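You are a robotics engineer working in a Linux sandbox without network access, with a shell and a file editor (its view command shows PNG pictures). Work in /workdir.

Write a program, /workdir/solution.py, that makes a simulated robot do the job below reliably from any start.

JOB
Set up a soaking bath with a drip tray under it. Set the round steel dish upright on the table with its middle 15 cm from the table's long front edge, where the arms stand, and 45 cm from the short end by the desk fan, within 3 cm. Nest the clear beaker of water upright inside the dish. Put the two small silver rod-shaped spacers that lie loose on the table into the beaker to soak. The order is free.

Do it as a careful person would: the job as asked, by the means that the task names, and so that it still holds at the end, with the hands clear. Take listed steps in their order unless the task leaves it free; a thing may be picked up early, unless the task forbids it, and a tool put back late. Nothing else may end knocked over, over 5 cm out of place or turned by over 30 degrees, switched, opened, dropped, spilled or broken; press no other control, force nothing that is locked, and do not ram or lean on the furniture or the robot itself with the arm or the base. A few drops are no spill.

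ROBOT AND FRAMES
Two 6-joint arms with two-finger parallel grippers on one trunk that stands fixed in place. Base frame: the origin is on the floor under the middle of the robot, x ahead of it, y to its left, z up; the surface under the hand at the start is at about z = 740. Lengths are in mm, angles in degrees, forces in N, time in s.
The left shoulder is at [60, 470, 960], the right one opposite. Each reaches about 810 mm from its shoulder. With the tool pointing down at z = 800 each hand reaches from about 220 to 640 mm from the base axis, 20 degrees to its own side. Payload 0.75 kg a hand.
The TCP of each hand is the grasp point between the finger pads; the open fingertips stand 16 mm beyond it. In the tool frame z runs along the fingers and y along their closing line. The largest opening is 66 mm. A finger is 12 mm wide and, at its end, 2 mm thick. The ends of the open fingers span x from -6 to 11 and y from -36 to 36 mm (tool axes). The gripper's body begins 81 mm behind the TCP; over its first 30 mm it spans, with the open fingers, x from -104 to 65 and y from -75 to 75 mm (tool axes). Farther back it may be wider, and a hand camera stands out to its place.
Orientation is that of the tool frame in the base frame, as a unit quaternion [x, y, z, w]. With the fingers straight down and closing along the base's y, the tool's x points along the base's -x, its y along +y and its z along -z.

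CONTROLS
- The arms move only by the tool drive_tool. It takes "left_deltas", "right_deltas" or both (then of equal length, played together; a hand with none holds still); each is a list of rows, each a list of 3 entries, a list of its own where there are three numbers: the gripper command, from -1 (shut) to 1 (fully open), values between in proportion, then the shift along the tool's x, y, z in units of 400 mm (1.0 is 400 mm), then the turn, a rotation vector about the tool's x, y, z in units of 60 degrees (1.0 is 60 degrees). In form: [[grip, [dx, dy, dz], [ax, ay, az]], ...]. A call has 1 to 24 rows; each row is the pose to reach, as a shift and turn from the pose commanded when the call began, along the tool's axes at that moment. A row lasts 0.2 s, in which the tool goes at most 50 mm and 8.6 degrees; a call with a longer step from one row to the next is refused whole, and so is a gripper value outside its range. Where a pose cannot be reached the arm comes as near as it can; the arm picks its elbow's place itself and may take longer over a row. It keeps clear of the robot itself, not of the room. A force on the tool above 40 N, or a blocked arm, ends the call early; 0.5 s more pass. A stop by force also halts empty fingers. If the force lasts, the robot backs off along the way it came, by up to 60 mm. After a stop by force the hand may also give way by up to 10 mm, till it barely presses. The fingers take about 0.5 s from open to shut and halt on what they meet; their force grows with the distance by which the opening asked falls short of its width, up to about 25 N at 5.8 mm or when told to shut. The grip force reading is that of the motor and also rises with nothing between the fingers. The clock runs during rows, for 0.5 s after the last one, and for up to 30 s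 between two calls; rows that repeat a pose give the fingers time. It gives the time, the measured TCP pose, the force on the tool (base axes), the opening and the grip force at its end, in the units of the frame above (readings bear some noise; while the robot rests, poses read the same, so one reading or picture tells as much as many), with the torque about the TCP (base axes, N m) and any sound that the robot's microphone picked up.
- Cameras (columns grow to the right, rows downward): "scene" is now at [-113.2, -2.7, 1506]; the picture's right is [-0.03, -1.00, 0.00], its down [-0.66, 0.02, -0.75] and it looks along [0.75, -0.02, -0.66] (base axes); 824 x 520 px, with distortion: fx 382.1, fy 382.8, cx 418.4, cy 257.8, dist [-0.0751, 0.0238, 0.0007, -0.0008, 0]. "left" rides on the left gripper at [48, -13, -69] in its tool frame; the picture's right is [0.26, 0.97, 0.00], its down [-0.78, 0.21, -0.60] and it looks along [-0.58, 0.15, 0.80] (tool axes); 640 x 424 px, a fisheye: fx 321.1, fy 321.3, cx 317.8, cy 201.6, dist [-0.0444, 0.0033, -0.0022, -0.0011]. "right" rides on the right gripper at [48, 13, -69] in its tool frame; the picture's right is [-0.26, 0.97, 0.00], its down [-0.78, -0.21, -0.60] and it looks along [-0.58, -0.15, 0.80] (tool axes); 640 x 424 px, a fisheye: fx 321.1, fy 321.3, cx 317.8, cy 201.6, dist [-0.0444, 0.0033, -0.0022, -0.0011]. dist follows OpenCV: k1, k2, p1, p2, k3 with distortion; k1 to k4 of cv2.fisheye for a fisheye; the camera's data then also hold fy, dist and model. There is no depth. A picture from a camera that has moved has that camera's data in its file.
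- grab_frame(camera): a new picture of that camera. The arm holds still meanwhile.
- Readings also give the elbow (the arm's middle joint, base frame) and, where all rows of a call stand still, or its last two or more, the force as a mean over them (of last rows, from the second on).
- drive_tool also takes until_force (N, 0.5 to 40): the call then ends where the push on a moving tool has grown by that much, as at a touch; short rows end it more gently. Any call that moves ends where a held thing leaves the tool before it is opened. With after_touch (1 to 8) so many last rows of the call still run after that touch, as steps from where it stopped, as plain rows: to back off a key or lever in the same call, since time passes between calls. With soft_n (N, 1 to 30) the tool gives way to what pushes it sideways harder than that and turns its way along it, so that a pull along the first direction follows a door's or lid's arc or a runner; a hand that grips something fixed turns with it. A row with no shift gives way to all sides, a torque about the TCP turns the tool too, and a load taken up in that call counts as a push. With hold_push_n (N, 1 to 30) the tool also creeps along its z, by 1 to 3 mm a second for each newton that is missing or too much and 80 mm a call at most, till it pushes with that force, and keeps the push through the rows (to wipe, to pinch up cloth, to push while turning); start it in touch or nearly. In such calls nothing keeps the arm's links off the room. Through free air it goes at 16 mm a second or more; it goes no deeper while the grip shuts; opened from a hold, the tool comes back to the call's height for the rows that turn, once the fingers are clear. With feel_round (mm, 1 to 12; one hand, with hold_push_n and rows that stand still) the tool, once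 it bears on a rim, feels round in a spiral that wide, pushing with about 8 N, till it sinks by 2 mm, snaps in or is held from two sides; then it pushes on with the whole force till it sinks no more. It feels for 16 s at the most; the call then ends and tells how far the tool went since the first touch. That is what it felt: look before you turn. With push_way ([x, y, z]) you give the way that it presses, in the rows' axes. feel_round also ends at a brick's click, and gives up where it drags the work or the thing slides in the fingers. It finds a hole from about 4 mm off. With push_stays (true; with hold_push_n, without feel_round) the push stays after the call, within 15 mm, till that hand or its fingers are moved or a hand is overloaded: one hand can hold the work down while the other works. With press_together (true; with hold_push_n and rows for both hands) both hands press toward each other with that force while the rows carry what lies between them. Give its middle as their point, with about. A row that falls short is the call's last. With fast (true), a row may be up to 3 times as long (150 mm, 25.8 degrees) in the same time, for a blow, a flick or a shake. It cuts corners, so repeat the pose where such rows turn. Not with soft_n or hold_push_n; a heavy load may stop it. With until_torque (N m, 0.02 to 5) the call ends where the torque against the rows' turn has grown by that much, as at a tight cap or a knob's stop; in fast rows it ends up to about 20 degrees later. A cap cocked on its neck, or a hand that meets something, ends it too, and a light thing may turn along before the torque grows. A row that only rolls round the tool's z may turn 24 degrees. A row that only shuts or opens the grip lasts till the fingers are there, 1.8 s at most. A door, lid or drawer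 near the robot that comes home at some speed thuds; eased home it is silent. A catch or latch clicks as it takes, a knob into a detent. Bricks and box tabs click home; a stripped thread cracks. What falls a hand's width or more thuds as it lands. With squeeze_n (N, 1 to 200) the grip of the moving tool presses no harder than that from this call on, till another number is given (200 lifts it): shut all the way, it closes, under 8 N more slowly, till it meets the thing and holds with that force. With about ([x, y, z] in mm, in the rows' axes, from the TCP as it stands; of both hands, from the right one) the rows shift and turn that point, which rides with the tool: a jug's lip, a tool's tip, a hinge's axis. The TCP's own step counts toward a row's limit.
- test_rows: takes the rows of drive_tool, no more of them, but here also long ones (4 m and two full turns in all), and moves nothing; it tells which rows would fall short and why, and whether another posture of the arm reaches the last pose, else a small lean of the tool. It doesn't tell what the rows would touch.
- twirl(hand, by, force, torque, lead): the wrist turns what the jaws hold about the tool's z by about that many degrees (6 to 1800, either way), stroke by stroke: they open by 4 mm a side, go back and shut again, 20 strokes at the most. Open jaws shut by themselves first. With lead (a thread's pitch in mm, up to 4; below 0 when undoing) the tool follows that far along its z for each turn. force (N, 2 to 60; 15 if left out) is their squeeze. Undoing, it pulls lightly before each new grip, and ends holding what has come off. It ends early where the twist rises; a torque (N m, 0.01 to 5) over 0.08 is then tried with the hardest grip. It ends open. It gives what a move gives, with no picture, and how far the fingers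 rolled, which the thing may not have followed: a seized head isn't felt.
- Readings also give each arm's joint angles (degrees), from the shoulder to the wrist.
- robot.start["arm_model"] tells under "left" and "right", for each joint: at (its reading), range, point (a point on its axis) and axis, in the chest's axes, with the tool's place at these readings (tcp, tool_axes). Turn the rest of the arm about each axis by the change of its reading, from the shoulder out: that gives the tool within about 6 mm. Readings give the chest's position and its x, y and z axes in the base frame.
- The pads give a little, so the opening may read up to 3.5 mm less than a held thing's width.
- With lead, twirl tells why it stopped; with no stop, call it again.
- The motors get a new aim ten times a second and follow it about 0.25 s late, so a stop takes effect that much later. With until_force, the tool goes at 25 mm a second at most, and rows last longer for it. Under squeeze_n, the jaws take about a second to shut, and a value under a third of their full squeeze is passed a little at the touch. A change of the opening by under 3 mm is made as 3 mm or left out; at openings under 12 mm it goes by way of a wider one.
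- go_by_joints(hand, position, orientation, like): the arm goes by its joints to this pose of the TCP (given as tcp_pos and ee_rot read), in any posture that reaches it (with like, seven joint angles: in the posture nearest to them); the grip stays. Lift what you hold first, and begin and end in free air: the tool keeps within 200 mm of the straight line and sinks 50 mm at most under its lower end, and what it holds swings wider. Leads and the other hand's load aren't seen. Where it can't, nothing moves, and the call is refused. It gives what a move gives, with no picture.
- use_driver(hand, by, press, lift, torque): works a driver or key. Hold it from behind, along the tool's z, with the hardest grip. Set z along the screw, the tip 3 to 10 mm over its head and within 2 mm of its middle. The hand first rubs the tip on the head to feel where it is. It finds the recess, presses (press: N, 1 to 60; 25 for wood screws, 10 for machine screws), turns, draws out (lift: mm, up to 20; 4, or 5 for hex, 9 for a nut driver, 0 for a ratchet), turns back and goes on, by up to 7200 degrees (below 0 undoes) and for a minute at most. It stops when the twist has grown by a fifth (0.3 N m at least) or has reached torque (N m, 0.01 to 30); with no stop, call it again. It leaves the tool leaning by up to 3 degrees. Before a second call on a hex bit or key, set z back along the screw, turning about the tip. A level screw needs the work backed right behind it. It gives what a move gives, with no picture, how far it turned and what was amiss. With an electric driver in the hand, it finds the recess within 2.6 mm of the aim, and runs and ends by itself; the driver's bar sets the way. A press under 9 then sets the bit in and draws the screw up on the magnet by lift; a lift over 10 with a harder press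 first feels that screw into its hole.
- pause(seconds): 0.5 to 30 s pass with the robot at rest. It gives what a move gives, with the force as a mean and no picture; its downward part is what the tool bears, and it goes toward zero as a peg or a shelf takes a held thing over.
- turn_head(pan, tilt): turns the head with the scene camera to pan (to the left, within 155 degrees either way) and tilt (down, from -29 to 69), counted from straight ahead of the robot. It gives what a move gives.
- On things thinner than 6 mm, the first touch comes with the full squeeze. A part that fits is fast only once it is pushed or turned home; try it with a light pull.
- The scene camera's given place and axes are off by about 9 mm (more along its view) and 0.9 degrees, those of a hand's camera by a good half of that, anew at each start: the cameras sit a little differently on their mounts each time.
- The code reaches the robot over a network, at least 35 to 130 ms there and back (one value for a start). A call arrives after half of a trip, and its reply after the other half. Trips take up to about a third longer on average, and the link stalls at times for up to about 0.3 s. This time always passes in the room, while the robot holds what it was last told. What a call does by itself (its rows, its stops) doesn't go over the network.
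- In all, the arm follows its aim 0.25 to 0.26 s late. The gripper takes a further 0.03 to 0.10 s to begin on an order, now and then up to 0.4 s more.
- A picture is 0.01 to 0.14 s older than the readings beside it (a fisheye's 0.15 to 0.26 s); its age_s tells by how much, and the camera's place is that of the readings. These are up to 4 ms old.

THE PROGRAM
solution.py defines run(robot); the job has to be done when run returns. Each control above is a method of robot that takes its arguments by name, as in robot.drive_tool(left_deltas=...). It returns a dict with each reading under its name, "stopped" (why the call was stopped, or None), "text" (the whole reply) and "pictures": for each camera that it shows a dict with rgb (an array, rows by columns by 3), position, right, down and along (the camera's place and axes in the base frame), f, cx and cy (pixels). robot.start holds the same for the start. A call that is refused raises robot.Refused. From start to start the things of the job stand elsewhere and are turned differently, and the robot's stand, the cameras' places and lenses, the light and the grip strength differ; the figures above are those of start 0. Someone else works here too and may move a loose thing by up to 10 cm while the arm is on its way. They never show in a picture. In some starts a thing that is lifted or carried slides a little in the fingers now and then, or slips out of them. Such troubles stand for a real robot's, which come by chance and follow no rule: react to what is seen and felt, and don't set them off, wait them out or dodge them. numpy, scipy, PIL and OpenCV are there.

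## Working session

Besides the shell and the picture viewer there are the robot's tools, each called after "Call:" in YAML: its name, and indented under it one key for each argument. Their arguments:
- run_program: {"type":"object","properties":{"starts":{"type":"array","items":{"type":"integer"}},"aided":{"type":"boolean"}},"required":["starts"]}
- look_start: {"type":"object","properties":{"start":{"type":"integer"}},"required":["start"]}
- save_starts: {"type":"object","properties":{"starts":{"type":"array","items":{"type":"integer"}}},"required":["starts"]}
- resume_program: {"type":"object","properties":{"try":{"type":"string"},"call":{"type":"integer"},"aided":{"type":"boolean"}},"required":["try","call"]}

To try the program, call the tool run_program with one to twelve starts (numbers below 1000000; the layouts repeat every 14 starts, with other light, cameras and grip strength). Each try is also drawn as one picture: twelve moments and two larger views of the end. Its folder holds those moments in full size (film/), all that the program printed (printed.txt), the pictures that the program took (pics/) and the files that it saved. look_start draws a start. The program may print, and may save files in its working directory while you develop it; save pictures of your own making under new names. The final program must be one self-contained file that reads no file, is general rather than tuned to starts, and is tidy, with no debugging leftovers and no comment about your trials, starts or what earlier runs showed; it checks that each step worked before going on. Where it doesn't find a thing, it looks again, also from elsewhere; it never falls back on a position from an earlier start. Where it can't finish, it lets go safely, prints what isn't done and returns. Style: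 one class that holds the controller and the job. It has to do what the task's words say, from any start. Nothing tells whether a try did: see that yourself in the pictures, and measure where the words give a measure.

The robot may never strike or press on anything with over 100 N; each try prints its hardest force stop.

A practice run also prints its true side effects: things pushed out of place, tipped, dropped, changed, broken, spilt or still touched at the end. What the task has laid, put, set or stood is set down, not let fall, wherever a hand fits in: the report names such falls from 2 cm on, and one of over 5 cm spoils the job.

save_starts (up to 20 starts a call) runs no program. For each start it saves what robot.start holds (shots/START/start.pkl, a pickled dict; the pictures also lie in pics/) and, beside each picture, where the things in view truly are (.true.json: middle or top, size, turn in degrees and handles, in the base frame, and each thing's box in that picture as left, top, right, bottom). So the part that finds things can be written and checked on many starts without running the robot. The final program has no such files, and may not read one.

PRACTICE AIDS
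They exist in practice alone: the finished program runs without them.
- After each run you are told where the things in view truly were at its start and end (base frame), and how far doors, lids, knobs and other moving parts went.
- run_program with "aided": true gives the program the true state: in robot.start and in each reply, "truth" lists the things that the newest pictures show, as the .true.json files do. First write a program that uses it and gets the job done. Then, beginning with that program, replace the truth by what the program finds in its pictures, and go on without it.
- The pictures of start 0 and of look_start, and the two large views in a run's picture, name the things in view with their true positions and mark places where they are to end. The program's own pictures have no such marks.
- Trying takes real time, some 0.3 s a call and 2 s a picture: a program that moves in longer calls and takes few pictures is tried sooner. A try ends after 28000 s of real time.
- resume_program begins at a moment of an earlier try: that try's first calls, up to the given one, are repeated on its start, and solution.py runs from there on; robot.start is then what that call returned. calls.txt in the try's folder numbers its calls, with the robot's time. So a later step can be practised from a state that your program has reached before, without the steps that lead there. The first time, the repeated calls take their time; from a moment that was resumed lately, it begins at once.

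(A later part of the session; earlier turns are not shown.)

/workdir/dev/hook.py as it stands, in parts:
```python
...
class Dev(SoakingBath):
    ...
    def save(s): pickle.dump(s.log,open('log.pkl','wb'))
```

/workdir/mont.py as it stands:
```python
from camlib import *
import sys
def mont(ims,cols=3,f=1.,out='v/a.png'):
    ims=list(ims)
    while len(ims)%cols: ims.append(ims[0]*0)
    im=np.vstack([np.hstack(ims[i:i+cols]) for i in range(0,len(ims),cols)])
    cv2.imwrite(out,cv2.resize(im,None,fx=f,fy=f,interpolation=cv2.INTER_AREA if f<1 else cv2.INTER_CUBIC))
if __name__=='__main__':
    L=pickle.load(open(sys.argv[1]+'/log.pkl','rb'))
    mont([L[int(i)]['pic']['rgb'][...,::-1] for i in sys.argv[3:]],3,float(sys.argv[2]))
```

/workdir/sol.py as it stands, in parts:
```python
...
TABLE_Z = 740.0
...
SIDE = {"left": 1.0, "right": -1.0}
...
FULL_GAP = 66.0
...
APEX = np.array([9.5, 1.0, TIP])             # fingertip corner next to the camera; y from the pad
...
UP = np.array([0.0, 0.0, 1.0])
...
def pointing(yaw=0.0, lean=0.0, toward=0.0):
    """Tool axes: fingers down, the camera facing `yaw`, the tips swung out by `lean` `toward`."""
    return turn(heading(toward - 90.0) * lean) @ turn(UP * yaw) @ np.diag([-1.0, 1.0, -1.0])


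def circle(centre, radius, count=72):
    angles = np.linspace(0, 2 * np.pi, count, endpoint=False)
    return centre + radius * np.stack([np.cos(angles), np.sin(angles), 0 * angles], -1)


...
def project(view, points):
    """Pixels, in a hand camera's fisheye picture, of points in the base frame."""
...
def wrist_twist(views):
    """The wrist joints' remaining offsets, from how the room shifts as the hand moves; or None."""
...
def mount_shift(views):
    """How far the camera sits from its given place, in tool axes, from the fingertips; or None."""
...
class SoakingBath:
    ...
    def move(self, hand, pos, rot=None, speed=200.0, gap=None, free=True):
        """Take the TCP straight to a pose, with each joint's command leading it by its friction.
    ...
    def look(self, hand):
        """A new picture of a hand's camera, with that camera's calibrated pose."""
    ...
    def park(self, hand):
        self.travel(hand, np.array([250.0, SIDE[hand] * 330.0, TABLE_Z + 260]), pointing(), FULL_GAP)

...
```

```bash
cd /workdir && cat src/g_job.py src/z_run.py; cat mk.sh; cat dev/hook.py dev/full.py
```

```text
    # ------------------------------------------------------------ planning

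    def spacer_grasp(self, rod, rims, margin=12.0, by_ends=False, tilt=0.0):
        """Tool axes with which the right hand can take a spacer among these vessels, or None.

        With `tilt` the hand is tipped over about the fingers' closing line. It leans far only for reach.
        """
        outward, yaw = bearing(rod.centre - self.arms["right"].points[1]), rod.yaw + 90.0 * by_ends
        yaws = sorted((yaw, yaw + 180.0), key=lambda either: abs(wrapped(either - outward / 2)))
        for lean in (0.0, 7.0, 14.0, 21.0, 28.0):
            reached = False
            for either in yaws:
                rot = turn(heading(yaw + 90.0) * tilt) @ pointing(either, lean, outward)
                pos = rod.centre - rot @ PAD
                if all(self.posture("right", pos - back * rot[:, 2], rot) is not None for back in (0, 125)):
                    reached = True
                    if room(pos, rot, SPACER_GAP, rims) > margin:
                        return rot
            if reached and lean > 10:
                break
        return None

    def clearest_hold(self, rod):
        """The plainest way of taking a spacer with both fingertips about level and clear of the things around it."""
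        holds = []
        for by_ends, gap, aside in SPACER_HOLDS:
            for tilt in (0.0, 15.0, -15.0):
                rot = self.spacer_grasp(rod, self.rims, 8.0, by_ends, tilt)
                if rot is not None:
                    shift = aside * rot[:, 1] + 3.0 * np.sign(tilt) * heading(rod.yaw + 90.0 * by_ends)
                    width, slant = SPACER_LENGTH if by_ends else SPACER_WIDTH, abs(rot[2, 1])
                    x, y, _ = np.abs((rod.around + 18.0 * UP - rod.centre - shift) @ rot).T
                    flaws = np.sum((x < 13.5) & (y < gap / 2 + 14.0)) / 12 + (slant * (gap + width) / 5.5) ** 2
                    holds.append(SimpleNamespace(rot=rot, gap=gap, shift=shift, width=width, flaws=flaws,
                                                 press=1.0 + slant * (gap - width) / 2))
                    if flaws < 1:
                        return holds[-1]
        if not holds:
            raise RuntimeError("the hand has no room at a spacer")
        return min(holds, key=lambda hold: hold.flaws)

    def wall_grasp(self, vessel, rim, shifts):
        """The pose in which to pinch a vessel's wall so that it can be carried through these shifts."""
        outward, options = bearing(rim.centre + shifts[-1] - self.arms[vessel.hand].points[1]), []
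        for side in range(-90, 91, 15):
            inward = outward + side
            if vessel is BEAKER and rim.spout is not None and abs(wrapped(inward + 180 - rim.spout)) < 40:
                continue
            for yaw in (inward - 90, inward + 90):
                for lean in (0.0, 8.0, 16.0):
                    rot = turn(heading(inward) * lean * -np.sign(side)) @ pointing(yaw, vessel.flare, inward)
                    pos = rim.centre - heading(inward) * vessel.pinch - vessel.depth * UP - rot[:, 0] * PAD[0]
                    options.append((8 * lean + abs(side) + abs(wrapped(yaw)) / 3, pos, rot))
        others = {name: centre for name, centre in self.rims.items() if name != vessel.name}
        for _, pos, rot in sorted(options, key=lambda option: option[0]):
            ends = pos, pos + shifts[-1]
            passed = [pos + shift for shift in shifts] + [end - 70.0 * rot[:, 2] for end in ends]
            if (all(self.posture(vessel.hand, point, rot) is not None for point in passed)
                    and all(room(end, rot, WALL_GAP, others) > 8 for end in ends)):
                return pos, rot
        raise RuntimeError(f"there is no way to take the {vessel.name}")

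    def in_dish(self, point):
        return apart(point, self.rims[DISH.name]) < DISH.radius - BEAKER.radius

    def route(self, vessel, start, end):
        """Shifts that carry a vessel just over the table, and the beaker over the dish's rim; the last sets it down."""
        way = at_height(end - start, 0.0)
        over = [share for share in np.linspace(0.0, 1.0, 41)
                if apart(start + share * way, self.rims[DISH.name]) < DISH.radius + BEAKER.radius + 20]
        if vessel is DISH or not over:
            return [LIFT * UP, way + LIFT * UP, way]
        table = -DISH.floor * self.in_dish(start) * UP
        low, high = table + LIFT * UP, table + OVER_DISH * UP
        before = [low, over[0] * way + low] if over[0] > 0 else []
        after = [over[-1] * way + low, way + low] if over[-1] < 1 else []
        return (before + [over[0] * way + high, over[-1] * way + high] + after
                + [way + table + DISH.floor * self.in_dish(end) * UP])

    def blocks_dish(self, beaker, margin=25.0):
        return off_path(beaker, self.rims[DISH.name], self.goal) < DISH.radius + BEAKER.radius + margin

    def free_spot(self):
        """The nearest bare spot for the beaker that leaves the spacers and the dish's way free."""
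        beaker = self.rims[BEAKER.name]
        spots = grid((self.corner[0] + 90, -600), (self.corner[0] + 200, -130), beaker[2], 25.0).reshape(-1, 3)
        for spot in sorted(spots, key=lambda spot: apart(spot, beaker)):
            if (apart(spot, beaker) > 40 and not self.blocks_dish(spot, 45.0) and is_bare(self.overview, spot, 45.0)
                    and all(self.spacer_grasp(rod, {BEAKER.name: spot}, 30.0) is not None for rod in self.spacers)):
                return spot
        raise RuntimeError("there is no free spot for the beaker")

    # ------------------------------------------------------------ handling

    def grip(self, hand, name, width, clearance):
        """Shut the fingers on a thing of this width, which passes over everything when lifted by `clearance`."""
        pos, rot = self.pose(hand)
        self.held = SimpleNamespace(name=name, hand=hand, pos=pos, rot=rot, width=width, clearance=clearance,
                                    rims=dict(self.rims))
        self.arms[hand].squeeze = FIRM
        self.set_gap(hand, 0.0)
        self.check_hold()

    def check_hold(self):
        if not max(EMPTY_GAP, self.held.width - 4.5) <= self.gap(self.held.hand) <= self.held.width + 3.0:
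            raise RuntimeError(f"the {self.held.name} is not held as it should be")

    def let_go(self):
        """Open the fingers and draw them back."""
        hand = self.held.hand
        self.set_gap(hand, WALL_GAP)
        self.held = None
        pos, rot = self.pose(hand)
        self.move(hand, pos - 60.0 * rot[:, 2], speed=80.0)

    def carry(self, vessel, rim, target):
        """Take a vessel by its wall and stand it at a target."""
        hand = vessel.hand
        pos, rot = self.wall_grasp(vessel, rim, self.route(vessel, rim.centre, target))
        self.travel(hand, pos - rot[:, 2] * max(70.0, SAFE_Z - pos[2]), rot, WALL_GAP)
        self.move(hand, pos - rot[:, 2] * 55.0, rot)
        near = self.confirm(vessel, hand)
        pos = pos + near.level - rim.centre
        self.settle(hand, pos - rot[:, 2] * 40.0, rot, speed=80.0, within=2.5)
        self.confirm(vessel, hand)
        self.move(hand, pos, rot, speed=60.0, free=False)
        if self.pose(hand)[0][2] > pos[2] + 8:
            raise RuntimeError(f"the fingers met the {vessel.name} too early")
        self.grip(hand, vessel.name, WALL_WIDTH, LIFT if vessel is DISH else OVER_DISH)
        pos, shifts = self.held.pos, self.route(vessel, near.level, target)
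        for shift in shifts[:-1]:
            self.settle(hand, pos + shift, rot, speed=90.0, within=5.0)
            self.rims[vessel.name] = near.level + at_height(shift, 0.0)
            self.check_hold()
        if vessel is BEAKER and self.in_dish(target):
            self.confirm(DISH, hand)
        self.touch_down(hand, pos + shifts[-1], rot)
        if (self.pose(hand)[0] - pos - shifts[-1])[2] > 22:
            raise RuntimeError(f"the {vessel.name} came down on something")
        self.let_go()
        self.rims[vessel.name] = near.level + shifts[-1]

    def move_beaker_aside(self):
        self.park("left")
        rim = self.inspect(BEAKER)
        self.carry(BEAKER, rim, self.free_spot())
        self.inspect(BEAKER)

    def move_dish_aside(self):
        self.park("right")
        rim = self.inspect(DISH)
        self.carry(DISH, rim, np.array([self.goal[0], rim.centre[1] + 90.0, rim.centre[2]]))
        self.park("left")

    def make_room(self, rod):
        """Move a vessel that keeps the right hand from taking this spacer, or that it cannot reach into."""
        if self.spacer_grasp(rod, {DISH.name: self.rims[DISH.name]}) is None:
            if self.in_dish(self.rims[BEAKER.name]):
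                self.move_beaker_aside()
            self.move_dish_aside()
        if self.spacer_grasp(rod, self.rims) is None or self.over_beaker(0.0) is None:
            self.move_beaker_aside()

    def take_spacer(self, rod):
        """Take a spacer off the table, aiming anew from ever nearer."""
        rot = self.spacer_grasp(rod, self.rims)
        if rot is None:
            raise RuntimeError("the hand has no room at a spacer")
        self.travel("right", rod.centre - rot @ PAD - 125.0 * rot[:, 2], rot, SPACER_GAP)
        seen = self.spacer_near(rod, 20.0)
        hold = self.clearest_hold(seen)
        rot, back = hold.rot, -hold.rot[:, 2]
        if np.linalg.norm(turn_of(rot @ self.pose("right")[1].T)) > 10:
            self.move("right", seen.centre - rot @ PAD + 125.0 * back, rot)
        self.move("right", seen.centre - rot @ PAD + 45.0 * back, rot, speed=120.0, gap=max(hold.gap, SPACER_GAP))
        pos = self.spacer_near(seen, 10.0).centre - rot @ PAD + hold.shift
        if len(seen.around) > 12:
            self.settle("right", pos + 26.0 * back, rot, speed=80.0, gap=hold.gap)
        self.settle("right", pos + 12.0 * back, rot, speed=80.0, within=2.0)
        if self.pose("right")[0][2] > pos[2] + 17:
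            raise RuntimeError("the fingers met something beside the spacer")
        self.touch_down("right", pos + 2.0 * UP, rot, hold.press)
        self.grip("right", "spacer", hold.width, 130.0)
        self.arms["right"].squeeze = GENTLE
        self.move("right", self.held.pos + 50.0 * back, rot, speed=100.0)
        self.check_hold()

    def over_beaker(self, yaw):
        """Upright tool axes, near this yaw, with which the right hand reaches into the beaker."""
        for more in (0, 30, -30, 60, -60, 90, -90):
            rot = pointing(yaw + more)
            if all(self.posture("right", self.rims[BEAKER.name] + z * UP - rot @ PAD, rot) is not None
                   for z in (30.0, -RELEASE_DEPTH)):
                return rot
        return None

    def soak_spacer(self):
        """Lower the held spacer as far into the beaker as the fingers fit, and let go of it there.

        On the way it points across the table, so that it could not roll toward the front edge.
        """
        pos, rot = self.pose("right")
        beaker, rot = self.rims[BEAKER.name], self.over_beaker(np.clip(bearing(-rot[:, 0]), -20.0, 20.0))
        if rot is None:
            raise RuntimeError("the hand does not reach into the beaker")
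        beside = at_height(beaker + 95.0 * heading(bearing(pos - beaker)), pos[2])
        self.move("right", beside, rot, speed=150.0)
        self.travel("right", beaker + 20.0 * UP - rot @ PAD, rot, speed=150.0)
        self.check_hold()
        self.rims[BEAKER.name] = self.confirm(BEAKER, "right").centre
        mouth = self.rims[BEAKER.name] - rot @ PAD
        self.settle("right", mouth - 10.0 * UP, rot, speed=60.0, within=2.0)
        self.confirm(BEAKER, "right")
        depth = RELEASE_DEPTH - 0.6 * (self.held.width - SPACER_WIDTH)
        self.move("right", mouth - depth * UP, rot, speed=40.0, free=False)
        self.check_hold()
        self.set_gap("right", self.held.width + 6.5)
        self.set_gap("right", 0.0)
        if self.gap("right") < EMPTY_GAP:
            self.held = None
            self.soaking += 1
        self.move("right", mouth + 30.0 * UP, rot, speed=80.0)
        if self.held:
            raise RuntimeError("the spacer did not leave the fingers")

    def recover(self):
        """After a mishap, put back what is still held and lift the hands clear."""
        held = self.held
        if held and self.gap(held.hand) >= EMPTY_GAP:
            if apart(self.pose(held.hand)[0], held.pos) > 15:
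                self.rise(held.hand, held.pos[2] + held.clearance)
                self.move(held.hand, at_height(held.pos, self.pose(held.hand)[0][2]), held.rot, speed=90.0)
            self.touch_down(held.hand, held.pos, held.rot)
            self.let_go()
            self.rims = held.rims
        self.held = None
        for hand in SIDE:
            self.rise(hand)

    # ------------------------------------------------------------ the job

    def prepare(self):
        """Calibrate both arms, measure the table and find the dish."""
        self.park("right")
        if not self.arms["left"].calibrated:
            self.calibrate("left")
        if self.goal is None:
            self.find_table()
        self.arms["left"].table_z = self.inspect(DISH).centre[2] - DISH.height
        self.park("left")
        self.calibrate("right")
        return True

    def soak_spacers(self):
        """Put the spacers into the beaker; whether both are in it. One that has slipped may have fallen into it."""
        self.park("left")
        for wide in (False, True):
            self.find_spacers(wide)
            rim = self.inspect(BEAKER)
            self.arms["right"].table_z = rim.centre[2] - BEAKER.height - DISH.floor * self.in_dish(rim.centre)
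            while self.spacers:
                self.make_room(self.spacers[0])
                self.take_spacer(self.spacers.pop(0))
                self.soak_spacer()
            if self.soaking == SPACER_COUNT:
                return True
        rim = self.inspect(BEAKER)
        return not self.in_dish(rim.centre) and rods_in_beaker(rim.view, rim.centre) == SPACER_COUNT

    def place_dish(self):
        """Stand the dish at its place, moving the beaker out of its way first."""
        if BEAKER.name not in self.rims:
            self.inspect(BEAKER)
        for _ in range(4):
            self.park("right")
            rim = self.inspect(DISH)
            self.note_rim(BEAKER, [rim.view])
            if apart(rim.centre, self.goal) < (NEAR_ENOUGH if self.in_dish(self.rims[BEAKER.name]) else CLOSE):
                return
            if self.blocks_dish(self.rims[BEAKER.name]):
                self.move_beaker_aside()
            else:
                self.carry(DISH, rim, self.goal)
        raise RuntimeError("the dish is not at its place")

    def nest_beaker(self):
        """Stand the beaker in the middle of the dish."""
        self.park("left")
        for _ in range(3):
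            dish = self.inspect(DISH, "right").centre
            if apart(dish, self.goal) > 2 * NEAR_ENOUGH:
                raise RuntimeError("the dish has left its place")
            rim = self.inspect(BEAKER)
            floor = dish[2] - DISH.height + DISH.floor
            if apart(rim.centre, dish) < NEAR_ENOUGH and abs(rim.centre[2] - BEAKER.height - floor) < 14:
                return
            self.carry(BEAKER, rim, dish)
        raise RuntimeError("the beaker does not stand in the dish")

    def stack_vessels(self):
        """Place the dish, nest the beaker in it, and see that both have stayed there."""
        self.place_dish()
        self.nest_beaker()
        self.park("right")
        rim = self.inspect(DISH)
        self.note_rim(BEAKER, [rim.view])
        if apart(rim.centre, self.goal) > NEAR_ENOUGH or not self.in_dish(self.rims[BEAKER.name]):
            raise RuntimeError("the dish or the beaker has left its place")
        return True

    def clear_hands(self):
        for hand in SIDE:
            self.park(hand)
        return True

    def attempt(self, step, tries):
        """Do a step, getting clear and starting it anew after each mishap; whether it was done."""
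        for _ in range(tries):
            try:
                self.recover()
                return step()
            except (RuntimeError, ValueError, cv2.error) as mishap:
                print(f"Mishap: {mishap}.")
        return False

    def run(self):
        soaked = stacked = False
        if self.attempt(self.prepare, 3):
            for _ in range(2):
                soaked = self.attempt(self.soak_spacers, 8)
                stacked = self.attempt(self.stack_vessels, 8)
                if soaked:
                    break
        cleared = self.attempt(self.clear_hands, 3)
        for done, what in ((soaked, "both spacers in the beaker"), (cleared, "the hands clear"),
                           (stacked, "the dish at its place with the beaker in it")):
            print(f"{'Done' if done else 'NOT done'}: {what}.")


def run(robot):
    SoakingBath(robot).run()
#!/bin/bash
# mk.sh [dev file]: build solution.py
cd /workdir
if [ -n "$1" ]; then cat src/[a-y]_*.py dev/hook.py $1 > solution.py; else cat src/[a-z]_*.py > solution.py; fi
cat src/[a-y]_*.py > sol.py
python3 -c "import ast;ast.parse(open('solution.py').read())"

import pickle, time as _time, traceback
np.set_printoptions(precision=1,suppress=True,linewidth=200)
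class Dev(SoakingBath):
    def __init__(s,robot):
        s.log=[]; s.f=open('log.txt','w'); s.truth={}; s.tag=''
        grab=robot.grab_frame
        class R:
            def __getattr__(_,k): return getattr(robot,k)
            def grab_frame(_,**k):
                o=grab(**k); s.now=o.get('truth',[]); s.taken=o.get('taken'); return o
            def drive_tool(_,**k):
                o=robot.drive_tool(**k)
                if o['stopped']: s.say('STOPPED',s.tag,o['stopped'][:150],o['left_wrist_force'],o['right_wrist_force'],'t',o['time'])
                return o
        super().__init__(R())
    def say(s,*a): print('%.1f'%s.reading['time'],*a,file=s.f,flush=True)
    def things(s,k): return [x for x in s.now if k in x['name']]
    def peek(s,*k):
        s.robot.grab_frame(camera='scene'); s.say('   TRUE',[(x['name'].split()[-1],x['centre'],x['yaw'],x['tilt']) for n in k for x in s.things(n)])
    def move(s,hand,pos,rot=None,*a,**k):
        try: super().move(hand,pos,rot,*a,**k)
        finally:
            p,R=s.pose(hand); s.say(hand[0],'move',np.array(pos,float),'err',p-pos,'' if rot is None else turn_of(R@rot.T),'gap',s.gap(hand),'F',s.reading[hand+'_wrist_force'],s.reading['stopped'] or '')
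    def set_gap(s,h,g):
        t=s.reading['time']
        try: super().set_gap(h,g)
        finally: s.say('   set_gap',h,g,'->',s.gap(h),'dt %.1f'%(s.reading['time']-t),s.pose(h)[0],s.reading[h+'_wrist_force'])
    def look(s,c):
        v=super().look(c); d=dict(vars(v)); d['rgb']=v.rgb.astype(np.uint8); d.pop('grey'); d['clear']=np.packbits(v.clear>.5)
        d.update(cam=c,tag=s.tag,truth=[x for x in s.now if any(k in x['name'] for k in('dish','beaker','spacer','strip'))],time=s.reading['time']); s.log.append(d); s.say('look',c,len(s.log)-1,s.tag); return v
    def save(s): pickle.dump(s.log,open('log.pkl','wb'))
def run(robot):
    s=Dev(robot)
    def wrap(n):
        f=getattr(s,n)
        def g(*a,**k):
            s.tag=n; s.say('>>',n,*[x.name for x in a if hasattr(x,'name')]); o=f(*a,**k)
            if n in('inspect','confirm'): s.say('   =',o and (o.centre,o.level,'%.2f %.2f'%(o.shown,o.support),o.spout),[(x['centre'],x.get('tilt')) for x in s.things(a[0].name)])
            if n=='spacer_near': s.say('   =',o.centre,o.yaw,round(o.sharpness,2),len(o.around),[(x['centre'],x['yaw']) for x in s.things('spacer')])
            if n=='clearest_hold': s.say('   =',o.gap,o.shift,round(o.flaws,1))
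            if n=='measure_edge': s.say('   =',o and (o[0],bearing(o[1])))
            if n=='find_table': s.say('   =',s.corner,s.goal,s.rims)
            if n=='find_spacers': s.say('   =',s.rims,[(r.centre,r.yaw,round(r.sharpness,2)) for r in s.spacers])
            if n in('grip','let_go','soak_spacer','set_gap'): s.say('   gap',s.gap('left'),s.gap('right'))
            if n in("grip","let_go","soak_spacer") and PEEK: s.peek('dish','beaker','spacer')
            return o
        g.__name__=n; setattr(s,n,g)
    PEEK='truth' in robot.start
    for n in 'calibrate find_table find_spacers inspect confirm grip let_go carry take_spacer soak_spacer recover spacer_near measure_edge clearest_hold'.split(): wrap(n)
    try: s.run()
    except Exception: print(traceback.format_exc()[-900:])
    s.save()
```

```bash
cd /workdir && cat src/d_see.py; cat cnt.py; cat dv.py; ls runs/026_start150 runs/026_start150/pics | head -80; cat runs/026_start150/pics/036_right.json
```

```text
# ---------------------------------------------------------------- finding things in a picture

def shade(view, points):
    """Logarithm of the brightness at these points, and which of them the picture shows well."""
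    away = points - view.pos
    steep = -away[..., 2] > 0.5 * np.linalg.norm(away, axis=-1)
    return np.log(sample(view, view.grey, points) + 12.0), (sample(view, view.clear, points) > 0.99) & steep


def tint(view, points):
    """Logarithm of the brightness at these points over the table's, their colour, and which are colourless."""
    channels = np.log((cv2.blur(sample(view, view.rgb, points), (3, 3)) + 12.0) / (view.table_rgb + 12.0))
    colour = np.ptp(channels, axis=2)
    return channels.mean(2), colour, colour < (0.5 if is_burnt(view) else 0.24)


def is_burnt(view):
    """Whether the table is overexposed, which hides the picture's colour cast."""
    return view.table_rgb.max() > 248


def rim_guesses(view, vessel, z, low, high, count=4):
    """Middles, in a rectangle, of level circles like a vessel's rim: a dark line, or a dark disc's edge."""
    step, half = vessel.radius / 28.0, 32
    points = grid(low - half * step, high + half * step, z, step)
    level, shown = shade(view, points)
    offsets = np.add.outer(np.arange(-half, half + 1), 1j * np.arange(-half, half + 1))
    if vessel.clear:
        xx, xy, yy = (ndimage.gaussian_filter(level, 1.0, order) for order in ((2, 0), (1, 1), (0, 2)))
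        facing, power, sizes = (xx - yy + 2j * xy) * (xx + yy > 0), 2, (25.8, 27.0, 28.2, 29.4, 30.4)
    else:
        x, y = (ndimage.gaussian_filter(level, 0.9, order) for order in ((1, 0), (0, 1)))
        facing, power, sizes = x + 1j * y, 1, (26.8, 28.0, 29.2)
    facing *= ndimage.binary_erosion(shown, iterations=2) / (np.abs(facing) + 0.02)
    scores = []
    for size in sizes:
        band = np.exp(-(np.abs(offsets) - size) ** 2)
        band /= band.sum()
        agreement = signal.correlate(facing, band * (offsets / size) ** power, "valid", "fft").real
        scores.append(agreement / np.maximum(signal.correlate(shown, band, "valid", "fft"), 0.7))
    score = np.max(scores, 0)
    peaks = np.argwhere((score == ndimage.maximum_filter(score, 9)) & (score > 0.15))
    return [points[i + half, j + half] for i, j in sorted(peaks, key=lambda p: -score[tuple(p)])[:count]]


def rim_merit(vessel, level, shown, blur):
    """How much each spot on lines that cross a rim outward, in steps of 0.25 mm, looks like that rim."""
    if vessel.clear:
        soft = ndimage.gaussian_filter(level, (0.8 * blur, 0.6), mode=("nearest", "wrap"))
        line = np.minimum(np.roll(soft, 9, 0), np.roll(soft, -9, 0)) - soft
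        return np.maximum(line, 0.0) * ndimage.minimum_filter1d(shown, 21, 0) / (np.abs(line) + 0.1)
    rise = 4 * ndimage.gaussian_filter(level, (blur, 0.6), (1, 0), mode=("nearest", "wrap"))
    rise *= ndimage.minimum_filter1d(shown, 13, 0)
    beyond = np.roll(ndimage.maximum_filter1d(np.abs(rise), 15, 0), -19, 0)
    return np.maximum(rise, 0.0) / (np.abs(rise) + 1.5 * beyond + 0.05)


def fit_rim(view, vessel, guess):
    """A vessel's level rim near a guess; its apparent size tells its height."""
    outward, offsets = circle(np.zeros(3), 1.0, 120), np.arange(-26.0, 26.1, 0.25)
    basis, centre, size = np.c_[outward[:, :2], np.ones(120)], np.array(guess, float), vessel.radius
    steps = np.mgrid[-9:10, -9:10, -9:10].reshape(3, -1).T
    for stride, blur in ((min(1.0, size / 50), 4.0), (0.3, 2.5), (0.1, 2.5)):
        level, shown = shade(view, centre + (size + offsets)[:, None, None] * outward)
        merit = rim_merit(vessel, level, shown, blur)
        rows = np.round(len(offsets) // 2 + 4 * stride * steps @ basis.T).astype(int)
        best = stride * steps[merit[rows, np.arange(120)].sum(1).argmax()]
        centre, size = centre + [best[0], best[1], 0.0], size + best[2]
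    on_rim = merit[np.abs(offsets) < 0.6].max(0) > 0.3
    shown = shown[np.abs(offsets) < 4.0].all(0)
    bulge = level[np.abs(offsets - 0.25) <= 0.75].mean(0) - level[np.abs(offsets - 3.5) <= 1.5].min(0)
    bulge = ndimage.uniform_filter1d(shown * bulge, 3, mode="wrap")
    return SimpleNamespace(
        view=view, centre=view.pos + (centre - view.pos) * vessel.radius / size, level=centre,
        shown=shown.mean(), support=(on_rim & shown).mean(),
        spout=bearing(outward[bulge.argmax()]) if vessel.clear and bulge.max() > 0.25 else None)


def is_rim(vessel, rim, least):
    """Whether a fit shows this vessel along at least this share of its rim, and along most of what is in view."""
    return rim.support >= max(least, (0.63 if vessel.clear else 0.55) * rim.shown)


def find_rim(view, vessel, low, high):
    """The best fit of a vessel's rim in a rectangle, or None."""
    z = view.table_z + vessel.height
    rims = [fit_rim(view, vessel, guess) for guess in rim_guesses(view, vessel, z, low, high)]
    rims = [rim for rim in rims if is_rim(vessel, rim, 0.4) and abs(rim.centre[2] - z) < 28]
    return max(rims, key=lambda rim: rim.support, default=None)


def fit_rod(view, guess):
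    """Middle, yaw and sharpness of the spacer-sized rectangle that fits best near a guess."""
    flat, near = grid((-20, -20), (20.1, 20.1), 0.0, 0.25), np.s_[58:103, 58:103]
    length, width = round(4 * SPACER_LENGTH), round(4 * SPACER_WIDTH)

    def outline(yaw):
        points = guess + flat @ turn(UP * yaw).T
        level = shade(view, points)[0]
        ends = np.abs(ndimage.uniform_filter1d(ndimage.gaussian_filter1d(level, 3, 0, 1), width, 1))
        sides = np.abs(ndimage.uniform_filter1d(ndimage.gaussian_filter1d(level, 3, 1, 1), length, 0))
        score = sum(np.sqrt(np.roll(ends, sign * length // 2, 0)) + 2 * np.sqrt(np.roll(sides, sign * width // 2, 1))
                    for sign in (-1, 1))[near]
        centre = points[near][np.unravel_index(score.argmax(), score.shape)]
        return SimpleNamespace(centre=centre, yaw=float(yaw), sharpness=score.max())

    rough = max(map(outline, range(-90, 90, 12)), key=lambda rod: rod.sharpness)
    return max(map(outline, rough.yaw + np.arange(-8, 9, 2)), key=lambda rod: rod.sharpness)


def bar_contrast(level):
    """How much a spacer-sized bar at each spot of a picture in millimetres differs from all four of its sides."""
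    spots, best = grid((-16, -16), (17, 17), 0.0, 1.0), 0.0
    patches = [((0, 0), (8.5, 2.5)), ((0, 6.5), (7.5, 2)), ((0, -6.5), (7.5, 2)), ((14, 0), (2, 3)), ((-14, 0), (2, 3))]
    for yaw in range(0, 180, 15):
        turned = (spots @ turn(UP * yaw))[..., :2]
        kernels = [np.clip(half - np.abs(turned - middle), 0.0, 1.0).prod(2) for middle, half in patches]
        bar, *sides = (cv2.filter2D(level, -1, kernel / kernel.sum()) for kernel in kernels)
        best = np.maximum(best, np.maximum(np.min(sides, 0) - bar, bar - np.max(sides, 0)))
    return best


def stands_out(view, rod):
    """Whether a rod is sharp, and clearly darker than an even, colourless margin close around it."""
    flat = grid((-15, -7), (16, 8), 0.0, 1.0)
    light, _, grey = tint(view, rod.centre + flat @ turn(UP * rod.yaw).T)
    margin = (np.abs(flat[..., :2]) - (14, 6)).max(2) == 0
    slope = flat[margin] + UP
    ripple = np.ptp(light[margin] - slope @ np.linalg.lstsq(slope, light[margin], rcond=None)[0])
    depth = light[margin].mean() - light[7:-7, 6:-6].mean()
    return rod.sharpness > 0.85 and grey[margin].mean() > 0.9 and depth > max(0.25, 1.5 * ripple)


def lies_along(view, rod, side):
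    """Whether a rod has a coloured thing all along one side, and is darker than the table on its other three."""
    flat = grid((-16, -13), (17, 14), 0.0, 1.0)
    light, colour, _ = tint(view, rod.centre + (flat * [1, side, 1]) @ turn(UP * rod.yaw).T)
    core = (np.abs(flat[..., :2]) <= (8, 1)).all(2)
    margin = ((np.abs(flat[..., :2]) - (14, 6)).max(2) == 0) & (flat[..., 1] <= 0)
    return (rod.sharpness > 0.77 and light[margin].min() > light[core].mean() + 0.12 and light[margin].mean() > -0.7
            and colour[:, -7:].max(1).min() > max(0.4, 1.3 * colour[core].mean()))


def find_rods(view, low, high):
    """Small colourless rods in a rectangle of the table, each alone or standing out from a thing beside it."""
    low, high = np.clip([low, high], view.pos[:2] - 320, view.pos[:2] + 320)
    points = grid(low - 20, high + 21, view.table_z + SPACER_WIDTH / 2, 1.0)
    level, shown = shade(view, points)
    light, colour, grey = tint(view, points)
    contrast = bar_contrast(level) * ndimage.minimum_filter(shown, 25)
    peaks = (contrast == ndimage.maximum_filter(contrast, 15)) & (contrast > 0.04)
    ring, rods = np.round(circle(np.zeros(3), 16.0, 100)[:, :2]).astype(int), []
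    for spot in np.argwhere(peaks[20:-20, 20:-20]) + 20:
        around, spot = tuple((spot + ring).T), tuple(spot)
        bare = np.mean(grey[around] & (light[around] > -0.7))
        unrest = np.abs(np.diff(light[around][::3])).sum()
        crossed = ndimage.black_tophat(level[around], 11, mode="wrap").max() > 0.1 + 0.4 * contrast[spot]
        alone = grey[spot] and bare > 0.9 and not crossed and contrast[spot] > 0.04 + 0.15 * unrest
        if alone or (bare > 0.45 and (0.06 if np.mean(colour[around] > 0.4) > 0.12 else 0.14) < contrast[spot] < 0.6):
            rod = fit_rod(view, points[spot])
            least = 0.45 if is_burnt(view) and unrest < 0.3 else 0.9 if unrest > 1.4 else 0.65
            if ((alone and rod.sharpness > least) or (grey[spot] and contrast[spot] > 0.14 and stands_out(view, rod))
                    or any(lies_along(view, rod, side) for side in (1, -1))):
                rods.append(rod)
    return rods


def things_around(view, rod):
    """The spots near a spacer, a millimetre apart, that other things take up."""
    flat = grid((-32, -32), (33, 33), 0.0, 1.0)
    points = rod.centre + flat @ turn(UP * rod.yaw).T
    light, _, grey = tint(view, points)
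    beyond = (np.abs(flat[..., :2]) > (13, 6)).any(2)
    return points[beyond & shade(view, points)[1] & ~(grey & (light > -0.9))]


def crossing(view, points, z):
    """Where the lines of sight to these points pass a height."""
    return points + (view.pos - points) * (z - points[..., 2:]) / (view.pos[2] - points[..., 2:])


def rods_in_beaker(view, rim):
    """How many spacers show as dark bars, through its mouth, on the floor of a beaker that stands on the table."""
    points = grid(rim[:2] - 34, rim[:2] + 34, rim[2] - BEAKER.height + 7, 0.5)
    level, shown = shade(view, points)
    for spots in (points, crossing(view, points, rim[2])):
        shown &= np.linalg.norm((spots - rim)[..., :2], axis=-1) < BEAKER.radius - 4
    dark = shown & (ndimage.median_filter(level, 41) - ndimage.gaussian_filter(level, 1.0) > 0.07)
    spots, half = points[ndimage.binary_opening(dark, iterations=2)], np.array([SPACER_LENGTH, SPACER_WIDTH]) / 2
    for count in range(SPACER_COUNT):
        bars = (np.abs((spots - middle) @ turn(UP * yaw))[:, :2] - half
                for middle in spots[::7] for yaw in range(0, 180, 15))
        outside = max(bars, key=lambda bar: (bar < 0).all(1).sum(), default=spots)
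        if 0.25 * (outside < 0).all(1).sum() < 0.3 * SPACER_LENGTH * SPACER_WIDTH:
            return count
        spots = spots[(outside > 2).any(1)]
    return SPACER_COUNT


def is_bare(views, spot, radius):
    """Whether the pictures show nothing but table top around a spot."""
    points, bare = grid(spot[:2] - radius, spot[:2] + radius, TABLE_Z, 3.0), False
    for view in views:
        level, shown = shade(view, points)
        bare = bare | (shown & (level > np.log(0.68 * np.percentile(view.grey, 85) + 12.0)))
    return np.mean(bare) > 0.985


def find_edge(views, inside, outward, span):
    """The nearest straight line past which the table turns dark, as a point and its outward normal.

    It is sought from `inside` along the bearing `outward`, within `span` to either side.
    """
    across, along = np.arange(0.0, 400.0, 2.0), np.arange(-span, span + 1.0, 4.0)
    points = inside + across[:, None, None] * heading(outward) + along[:, None] * heading(outward + 90)
    falls, counts = 0.0, 0.0
    for view in views:
        level, shown = shade(view, points)
        shown = ndimage.minimum_filter1d(shown, 11, 0)
        falls = falls + shown * np.clip(-ndimage.gaussian_filter1d(level, 2, 0, 1) / 0.08, 0.0, 1.0)
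        counts = counts + shown
    slopes = np.tan(np.radians(np.arange(-8, 8.1, 0.5)))
    rows = np.round(np.arange(len(across))[:, None, None] + slopes[:, None] * along / 2.0).astype(int)
    lines = np.clip(rows, 0, len(across) - 1), np.arange(len(along))
    support = (falls / np.maximum(counts, 1))[lines].sum(2) / np.maximum((counts > 0)[lines].sum(2), 0.5 * len(along))
    strong = np.flatnonzero(support.max(1) > 0.55)
    if len(strong) == 0:
        return None
    near = support[strong[0]:strong[0] + 8]
    row, slope = np.array(ndimage.center_of_mass(np.maximum(near - 0.9 * near.max(), 0.0)))
    return inside + heading(outward) * 2.0 * (strong[0] + row), heading(outward + 8 - 0.5 * slope)


from dv import *
import json
def from_png(f):
    j=json.load(open(f[:-4]+'.json')); rgb=cv2.imread(f)[...,::-1].astype(np.float32)
    v=SimpleNamespace(rgb=rgb,grey=rgb.mean(2),pos=np.array(j['position']),axes=Rotation.from_matrix(np.array([j[n] for n in ('right','down','along')]).T).as_matrix(),
      matrix=np.array([[j['f'],0,j['cx']],[0,j['fy'],j['cy']],[0,0,1.]]),dist=np.array(j['dist'],float),table_z=740.,run=f,i=0)
    v.clear=np.ones_like(v.grey); v.clear[150:]=0
    v.table_rgb=np.percentile(rgb[:150].reshape(-1,3),75,axis=0)
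    return v
out=[]
def add(v,name):
    r=rays(v,[[318,65]])[0]; c=v.pos+r*(835-v.pos[2])/r[2]
    rim=find_rim(v,BEAKER,c[:2]-40,c[:2]+40)
    if rim is None: return
    pts=grid(rim.centre[:2]-36,rim.centre[:2]+36,rim.centre[2]-BEAKER.height+7,.5)[:144,:144]
    w=SimpleNamespace(**{k:getattr(v,k) for k in ('pos','axes','matrix','dist')}); w.grey=v.grey[:160].astype(np.float16); w.clear=v.clear[:160].astype(np.float16)
    out.append(dict(name=name,rim=rim.centre,view=w,crop=sample(v,v.rgb,pts).astype(np.uint8),n=rods_in_beaker(v,rim.centre)))
for run in sorted(glob.glob('runs/0*/log.pkl')):
    run=run[:-8]
    if int(run[5:8])<12: continue
    try: V=views(run)
    except Exception as e: print(run,e); continue
    for v in V:
        if v.cam=='right' and v.tag=='inspect': add(v,f'{run[6:8]}.{run[14:]}.{v.i}')
for k in ['061','064','090','188','190','229','257','311','313','321']:
    add(from_png(f'runs/023_start134/pics/{k}_right.png'),'134.'+k)
pickle.dump(out,open('cnt.pkl','wb')); print(len(out))
import pickle,glob,sys,numpy as np,cv2,importlib
from types import SimpleNamespace
import sol
from sol import *
from mont import mont
np.set_printoptions(precision=1,suppress=True,linewidth=200)
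def views(run):
    out=[]
    for d in pickle.load(open(run+'/log.pkl','rb')):
        v=SimpleNamespace(**d); v.u8=v.rgb; v.rgb=v.rgb.astype(np.float32); v.grey=v.rgb.mean(2)
        v.clear=np.ones_like(v.grey) if v.cam=='scene' else clear_of_fingers(v); v.table_rgb=np.percentile(v.rgb[v.clear>0.5],75,axis=0); v.run=run; v.i=len(out); out.append(v)
    return out
def tr(v,k): return [x for x in v.truth if k in x['name']]
def dots(im,U,col=(0,0,255),f=1):
    for u in np.reshape(U,(-1,2))*f:
        if np.abs(u).max()<5000: cv2.circle(im,(int(round(u[0]*8)),int(round(u[1]*8))),8,col,-1,cv2.LINE_AA,3)
def overlay(v):
    im=v.u8[...,::-1].copy()
    for x in tr(v,'dish'): dots(im,project(v,circle(at_height(x['centre'],782),73)))
    for x in tr(v,'beaker'): dots(im,project(v,circle(at_height(x['centre'],x['foot_top_z'][1]),35,30)))
    for x in tr(v,'spacer'): dots(im,project(v,[x['centre']]))
    for x in tr(v,'strip'):
        f=x['top'][0]-135; l=x['top'][1]+590
        dots(im,project(v,np.r_[np.linspace([f,l,740],[f,l-1000,740],70),np.linspace([f,l,740],[f+400,l,740],30)]))
    cv2.drawContours(im,cv2.findContours((v.clear>.5).astype(np.uint8),cv2.RETR_LIST,cv2.CHAIN_APPROX_NONE)[0],-1,(0,255,0),1)
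    cv2.putText(im,f'{v.run[5:]} {v.i} {v.tag}',(5,415),0,.6,(255,255,0),2)
    return cv2.resize(im,(640,424))
if __name__=='__main__':
    V=views(sys.argv[1]); mont([overlay(V[int(i)]) for i in sys.argv[3:]],3,float(sys.argv[2]))
runs/026_start150:
calls.txt
film
film.png
pics
printed.txt
solution.py

runs/026_start150/pics:
000_left.json
000_left.png
000_right.json
000_right.png
000_scene.json
000_scene.png
003_left.json
003_left.png
006_left.json
006_left.png
008_left.json
008_left.png
010_left.json
010_left.png
013_left.json
013_left.png
015_left.json
015_left.png
017_left.json
017_left.png
020_left.json
020_left.png
022_left.json
022_left.png
024_left.json
024_left.png
027_left.json
027_left.png
030_left.json
030_left.png
032_left.json
032_left.png
036_right.json
036_right.png
038_right.json
038_right.png
041_right.json
041_right.png
043_right.json
043_right.png
045_right.json
045_right.png
048_right.json
048_right.png
052_left.json
052_left.png
055_right.json
055_right.png
058_right.json
058_right.png
060_right.json
060_right.png
062_right.json
062_right.png
065_right.json
065_right.png
067_right.json
067_right.png
071_left.json
071_left.png
075_right.json
075_right.png
077_right.json
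077_right.png
079_right.json
079_right.png
082_right.json
082_right.png
084_right.json
084_right.png
087_right.json
{"position": [213.7, -288.5, 1079.0], "right": [0.2557, 0.9668, 0.0059], "down": [0.7738, -0.2083, 0.5982], "along": [0.5796, -0.1484, -0.8013], "f": 321.1, "cx": 317.8, "cy": 201.6, "fy": 321.3, "dist": [-0.0444, 0.0033, -0.0022, -0.0011], "model": "fisheye", "age_s": 0.207}
```

```bash
cd /workdir && cat > dev/cal.py <<'EOF'
def run(robot):
    s=Dev(robot)
    s.park("left")
    hand="right"
    tour = [(260, 300, 270), (260, 140, 270), (370, 130, 210), (360, 290, 200), (230, 220, 200), (310, 60, 240)]
    views=[]
    for count,(x,y,height) in enumerate(tour,1):
        s.move(hand,[x,SIDE[hand]*y,TABLE_Z+height],pointing(),gap=FULL_GAP)
        s.tag='calibrate'
        views.append(s.look(hand))
        if count>=4: print(count,wrist_twist(views),mount_shift(views))
    s.save()
EOF
./mk.sh dev/cal.py; cat runs/026_start150/printed.txt
```

```text
Mishap: the right hand's camera could not be calibrated.
Mishap: the right hand's camera could not be calibrated.
Mishap: the right hand's camera could not be calibrated.
NOT done: both spacers in the beaker.
Done: the hands clear.
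NOT done: the dish at its place with the beaker in it.
```

Call:
run_program:
  starts: [150]

```text
start 150: the program ran to its end; ended at 17 s after 13 calls; force stops 0; side effects: none; picture: runs/035_start150/film.png
truly, at the start (base frame, mm): steel parts dish middle [337.0, 126.0, 761.0], turned -172.0 degrees; table front strip top [335.0, -170.0, 740.0], turned -90.0 degrees; lab beaker middle [245.0, -249.0, 787.0], turned 176.0 degrees; 20 mm steel spacer middle [369.0, -170.0, 743.0], turned 13.0 degrees; 20 mm steel spacer middle [455.0, -144.0, 743.0], turned -136.0 degrees; soldering iron middle [581.0, 50.0, 778.0], turned -90.0 degrees; kitchen scale tare button middle [475.0, 245.0, 759.0], slid to -0.0 (shut 0.0, open 2.0); sponge middle [530.0, 155.0, 756.0]; soldering iron cord middle [542.0, -13.0, 748.0]; cell tester button middle [506.0, -250.0, 763.0], slid to -0.0 (shut 0.0, open 2.0); soldering iron rest middle [568.0, 50.0, 761.0], turned -90.0 degrees; green practice board middle [510.0, -120.0, 744.0], turned -84.0 degrees
truly, at the end (base frame, mm): steel parts dish middle [337.0, 126.0, 761.0], turned -172.0 degrees; table front strip top [335.0, -170.0, 740.0], turned -90.0 degrees; lab beaker middle [245.0, -249.0, 787.0], turned 176.0 degrees; 20 mm steel spacer middle [369.0, -170.0, 743.0], turned 13.0 degrees; 20 mm steel spacer middle [455.0, -144.0, 743.0], turned -136.0 degrees; green practice board middle [510.0, -120.0, 744.0], turned -84.0 degrees; soldering iron cord middle [542.0, -13.0, 748.0]; soldering iron middle [581.0, 50.0, 778.0], turned -90.0 degrees; kitchen scale tare button middle [475.0, 245.0, 759.0], slid to -0.0 (shut 0.0, open 2.0); cell tester button middle [506.0, -250.0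, 763.0], slid to -0.0 (shut 0.0, open 2.0); soldering iron rest middle [568.0, 50.0, 761.0], turned -90.0 degrees; orange cell tester middle [535.0, -250.0, 754.0], turned -90.0 degrees; sponge middle [530.0, 155.0, 756.0]; kitchen scale middle [561.0, 300.0, 749.0], turned -90.0 degrees; green rechargeable cell middle [483.0, -355.0, 747.0], turned -95.0 degrees; soldering station switch middle [698.0, -37.0, 807.0], slid to 0.0 (shut 0.0, open 14.0)
truly, parts that move: kitchen scale tare button slides from 0 (shut) to 2 (open) mm: -0 at the start, -0 to -0 on the way, -0 at the end; cell tester button slides from 0 (shut) to 2 (open) mm: -0 at the start, -0 to -0 on the way, -0 at the end; desk fan vanes turns from 0 (shut) to 180 (open) degrees: 0 at the start, 0 to 0 on the way, 0 at the end; soldering heat dial turns from 0 (shut) to 200 (open) degrees: 0 at the start, 0 to 0 on the way, 0 at the end; card writer button slides from 0 (shut) to 2 (open) mm: -0 at the start, -0 to -0 on the way, -0 at the end; soldering station switch slides from 0 (shut) to 14 (open) mm: 0 at the start, 0 to 0 on the way, 0 at the end
4 [ 6.6 -0.1  2.3] None
5 [ 6.1 -0.5  2.3] None
6 [ 6.2 -0.4  2.1] None
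```

```bash
cd /workdir && cat > ms.py <<'EOF'
from dv import *
def dbg(views):
    view = views[-1]
    brightest = np.max([v.grey / np.percentile(v.grey, 90) for v in views], 0).astype(np.float32)
    apexes = [APEX * [1, side, 1] + [0, side * view.gap / 2, 0] for side in (-1, 1)]
    def pixels(points):
        return project(view, view.tcp + np.asarray(points) @ view.tool.T)
    seen = []; ims=[]
    for apex in apexes:
        expected, ahead, behind = pixels([apex, apex + UP, apex * [1, 1.012, 1]])
        corner = np.round(expected).astype(int) - 50
        patch = cv2.resize(brightest[corner[1]:corner[1] + 100, corner[0]:corner[0] + 100], None, fx=3, fy=3)
        dark = ndimage.binary_opening(patch < np.percentile(patch, [8, 85]).mean(), np.ones((3, 3)))
        labels, count = ndimage.label(dark)
        spots = np.argwhere(labels == np.bincount(labels[dark]).argmax())[:, ::-1]
        b=spots[np.argmax(spots @ (ahead - behind))]
        seen.append(corner + (b + 0.5) / 3 - 0.5)
        im=cv2.cvtColor(np.clip(patch*220,0,255).astype(np.uint8),cv2.COLOR_GRAY2BGR); cv2.circle(im,tuple(int(x) for x in b),2,(0,0,255),-1); cv2.circle(im,(150,150),2,(0,255,0),-1); ims.append(im)
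    fit = least_squares(lambda shift: (pixels(apexes - shift) - seen).ravel(), np.zeros(3))
    return fit.x, fit.fun, np.array(seen), ims
if __name__=='__main__':
    V=views('runs/035_start150')
    x,f,s,ims=dbg(V); print(x,f,s)
    cv2.imwrite('v/a.png',np.hstack(ims))
    for run in sorted(glob.glob('runs/0*/log.pkl')):
        run=run[:-8]
        if int(run[5:8])<12: continue
        try: W=views(run)
        except Exception as e: continue
        for cam in ('left','right'):
            C=[v for v in W if v.cam==cam and v.tag=='calibrate'][:4]
            if len(C)==4:
                x,f,s,_=dbg(C); print(run,cam,x,'res %.1f'%np.abs(f).max(),f)
EOF
python3 ms.py
```

```text
[ -0.7 -13.5  -5.6] [ -5.9 -20.9   3.2  21.2] [[256.  160.7]
 [456.7  73. ]]
runs/013_start12 left [ 5.5 -1.2 -0.9] res 1.7 [-0.3  1.6  0.5 -1.7]
runs/013_start12 right [ 4.8 -3.4  0.3] res 1.3 [-0.3 -1.3  0.2  1.2]
runs/013_start13 left [  6.1  -1.8 -11.1] res 0.3 [-0.1  0.3  0.1 -0.3]
runs/013_start13 right [-5.2 -6.9 -0.7] res 0.0 [ 0.  0. -0. -0.]
runs/013_start15 left [-3.9 -2.1 -0.7] res 0.3 [-0.   0.3  0.1 -0.3]
runs/013_start15 right [ 3.2 -2.5 -0.3] res 0.7 [-0.2 -0.7  0.1  0.7]
runs/013_start19 left [-6.6  5.3 -0.3] res 1.5 [-0.2  1.4  0.5 -1.5]
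runs/013_start19 right [ 2.   0.6 -5.4] res 0.8 [-0.2 -0.8  0.1  0.7]
runs/013_start6 left [-0.8 -0.9  1.9] res 0.9 [-0.2  0.8  0.3 -0.9]
runs/013_start6 right [ 0.3 -1.  -2.2] res 1.0 [ 0.3  1.  -0.2 -1. ]
runs/013_start7 left [  7.9   7.7 -15.2] res 0.8 [-0.1  0.8  0.2 -0.8]
runs/013_start7 right [ 3.5 -1.3 -2.7] res 0.4 [-0.1 -0.4  0.1  0.4]
runs/014_start100 left [ 15.3   2.8 -10.8] res 23.5 [ -4.4  22.5   5.9 -23.5]
runs/014_start100 right [ 4.3 -4.  -8.2] res 0.8 [-0.2 -0.8  0.1  0.8]
runs/014_start101 left [ 3.1 -0.8  0.3] res 0.4 [-0.1  0.3  0.1 -0.4]
runs/014_start101 right [ 5.3  9.6 -7.4] res 0.5 [-0.2 -0.5  0.1  0.5]
runs/014_start102 left [  8.2   5.8 -11.9] res 1.2 [-0.2  1.2  0.3 -1.2]
runs/014_start102 right [-0.3  7.5  2. ] res 1.0 [-0.3 -1.   0.2  0.9]
runs/014_start103 left [-1.2 -2.   2.3] res 1.3 [-0.2  1.2  0.4 -1.3]
runs/014_start103 right [-3.7  1.2  0.9] res 0.4 [-0.1 -0.4  0.1  0.4]
runs/014_start104 left [  4.2  -0.7 -11.5] res 0.9 [-0.2  0.9  0.3 -0.9]
runs/014_start104 right [-7.3 -1.5 10. ] res 0.6 [-0.2 -0.6  0.1  0.5]
runs/014_start105 left [-0.   0.6 -6.8] res 1.1 [-0.2  1.1  0.3 -1.1]
runs/014_start105 right [ 1.   6.  -4.1] res 0.3 [ 0.1  0.3 -0.  -0.2]
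runs/014_start106 left [ 4.8  1.3 -1.3] res 1.0 [-0.2  1.   0.3 -1. ]
runs/014_start106 right [0.8 1.3 6.2] res 1.4 [-0.4 -1.4  0.2  1.3]
runs/014_start107 left [ 3.8 -1.5 -2.9] res 0.9 [-0.2  0.8  0.2 -0.9]
runs/014_start107 right [ 6.6 -3.1 -1.6] res 0.1 [-0.  -0.1  0.   0.1]
runs/014_start108 left [-1.6 -1.6  5.5] res 0.8 [-0.1  0.8  0.3 -0.8]
runs/014_start108 right [10.3  7.7 -8.2] res 0.1 [-0.  -0.1  0.   0.1]
runs/014_start109 left [ 8.   1.  -2.4] res 0.8 [-0.1  0.7  0.2 -0.8]
runs/014_start109 right [ 3.2  3.3 -1.4] res 1.0 [-0.3 -1.   0.2  0.9]
runs/014_start110 left [ 4.1 -5.  -6.2] res 0.0 [ 0. -0. -0.  0.]
runs/014_start110 right [-3.3 -0.7  1.2] res 0.5 [ 0.2  0.5 -0.1 -0.5]
runs/014_start111 left [-4.1  8.2  1.4] res 0.9 [-0.1  0.9  0.3 -0.9]
runs/014_start111 right [-4.   1.6  2.4] res 1.2 [-0.4 -1.2  0.2  1.1]
runs/020_start112 left [ 2.3  0.3 -6. ] res 0.6 [-0.1  0.6  0.2 -0.6]
runs/020_start112 right [-0.9 -2.1 -1. ] res 1.1 [-0.3 -1.1  0.2  1. ]
runs/020_start113 left [-3.2  6.1  1.1] res 0.3 [-0.   0.3  0.1 -0.3]
runs/020_start113 right [ 12.8  -1.2 -11.4] res 0.8 [-0.2 -0.8  0.2  0.8]
runs/020_start114 left [ 4.9 -1.5 -5.1] res 0.4 [-0.1  0.4  0.1 -0.4]
runs/020_start114 right [ 13.   -6.1 -10.9] res 1.1 [-0.3 -1.1  0.2  1.1]
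runs/020_start115 left [ 2.4  0.2 -2.2] res 0.7 [-0.1  0.6  0.2 -0.7]
runs/020_start115 right [ 7.6  6.3 -3.3] res 1.2 [-0.3 -1.2  0.2  1.1]
runs/020_start116 left [ 9.  -2.9 -6.7] res 0.6 [-0.1  0.5  0.2 -0.6]
runs/020_start116 right [ 3.7 -1.2 -2.2] res 0.4 [-0.1 -0.4  0.1  0.3]
runs/020_start117 left [-5.8 -1.4  0.5] res 1.1 [ 0.2 -1.1 -0.4  1.1]
runs/020_start117 right [-1.4 -2.  -1.8] res 0.9 [-0.3 -0.9  0.1  0.8]
runs/020_start118 left [-1.8 -4.6 -7.2] res 0.3 [ 0.1 -0.3 -0.1  0.3]
runs/020_start118 right [2.8 1.1 2.4] res 0.8 [ 0.2  0.8 -0.1 -0.8]
runs/020_start119 left [13.6  1.2 -8.6] res 1.2 [-0.2  1.1  0.3 -1.2]
runs/020_start119 right [ 1.7 -3.  -0.5] res 1.7 [-0.5 -1.7  0.3  1.6]
runs/020_start120 left [ 3.9 -2.4 -3.6] res 0.1 [-0.   0.1  0.  -0.1]
runs/020_start120 right [ 4.3 -5.  -1.2] res 0.4 [-0.1 -0.4  0.1  0.4]
runs/020_start121 left [ 7.3 -0.2 -9.6] res 0.1 [ 0.  -0.1 -0.   0.1]
runs/020_start121 right [ 14.   -2.2 -18.7] res 0.2 [ 0.   0.2 -0.  -0.2]
runs/020_start122 left [-1.1  2.1  0. ] res 0.2 [-0.   0.2  0.1 -0.2]
runs/020_start122 right [-6.3  1.4 -0.2] res 0.2 [-0.1 -0.2  0.   0.2]
runs/020_start123 left [0.4 5.4 2.4] res 0.9 [-0.2  0.9  0.3 -0.9]
runs/020_start123 right [ 5.   6.  -6.2] res 0.7 [-0.2 -0.7  0.1  0.7]
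runs/035_start150 right [ -5.  -10.8  -1.6] res 4.0 [ 1.2  4.  -0.6 -4. ]
```

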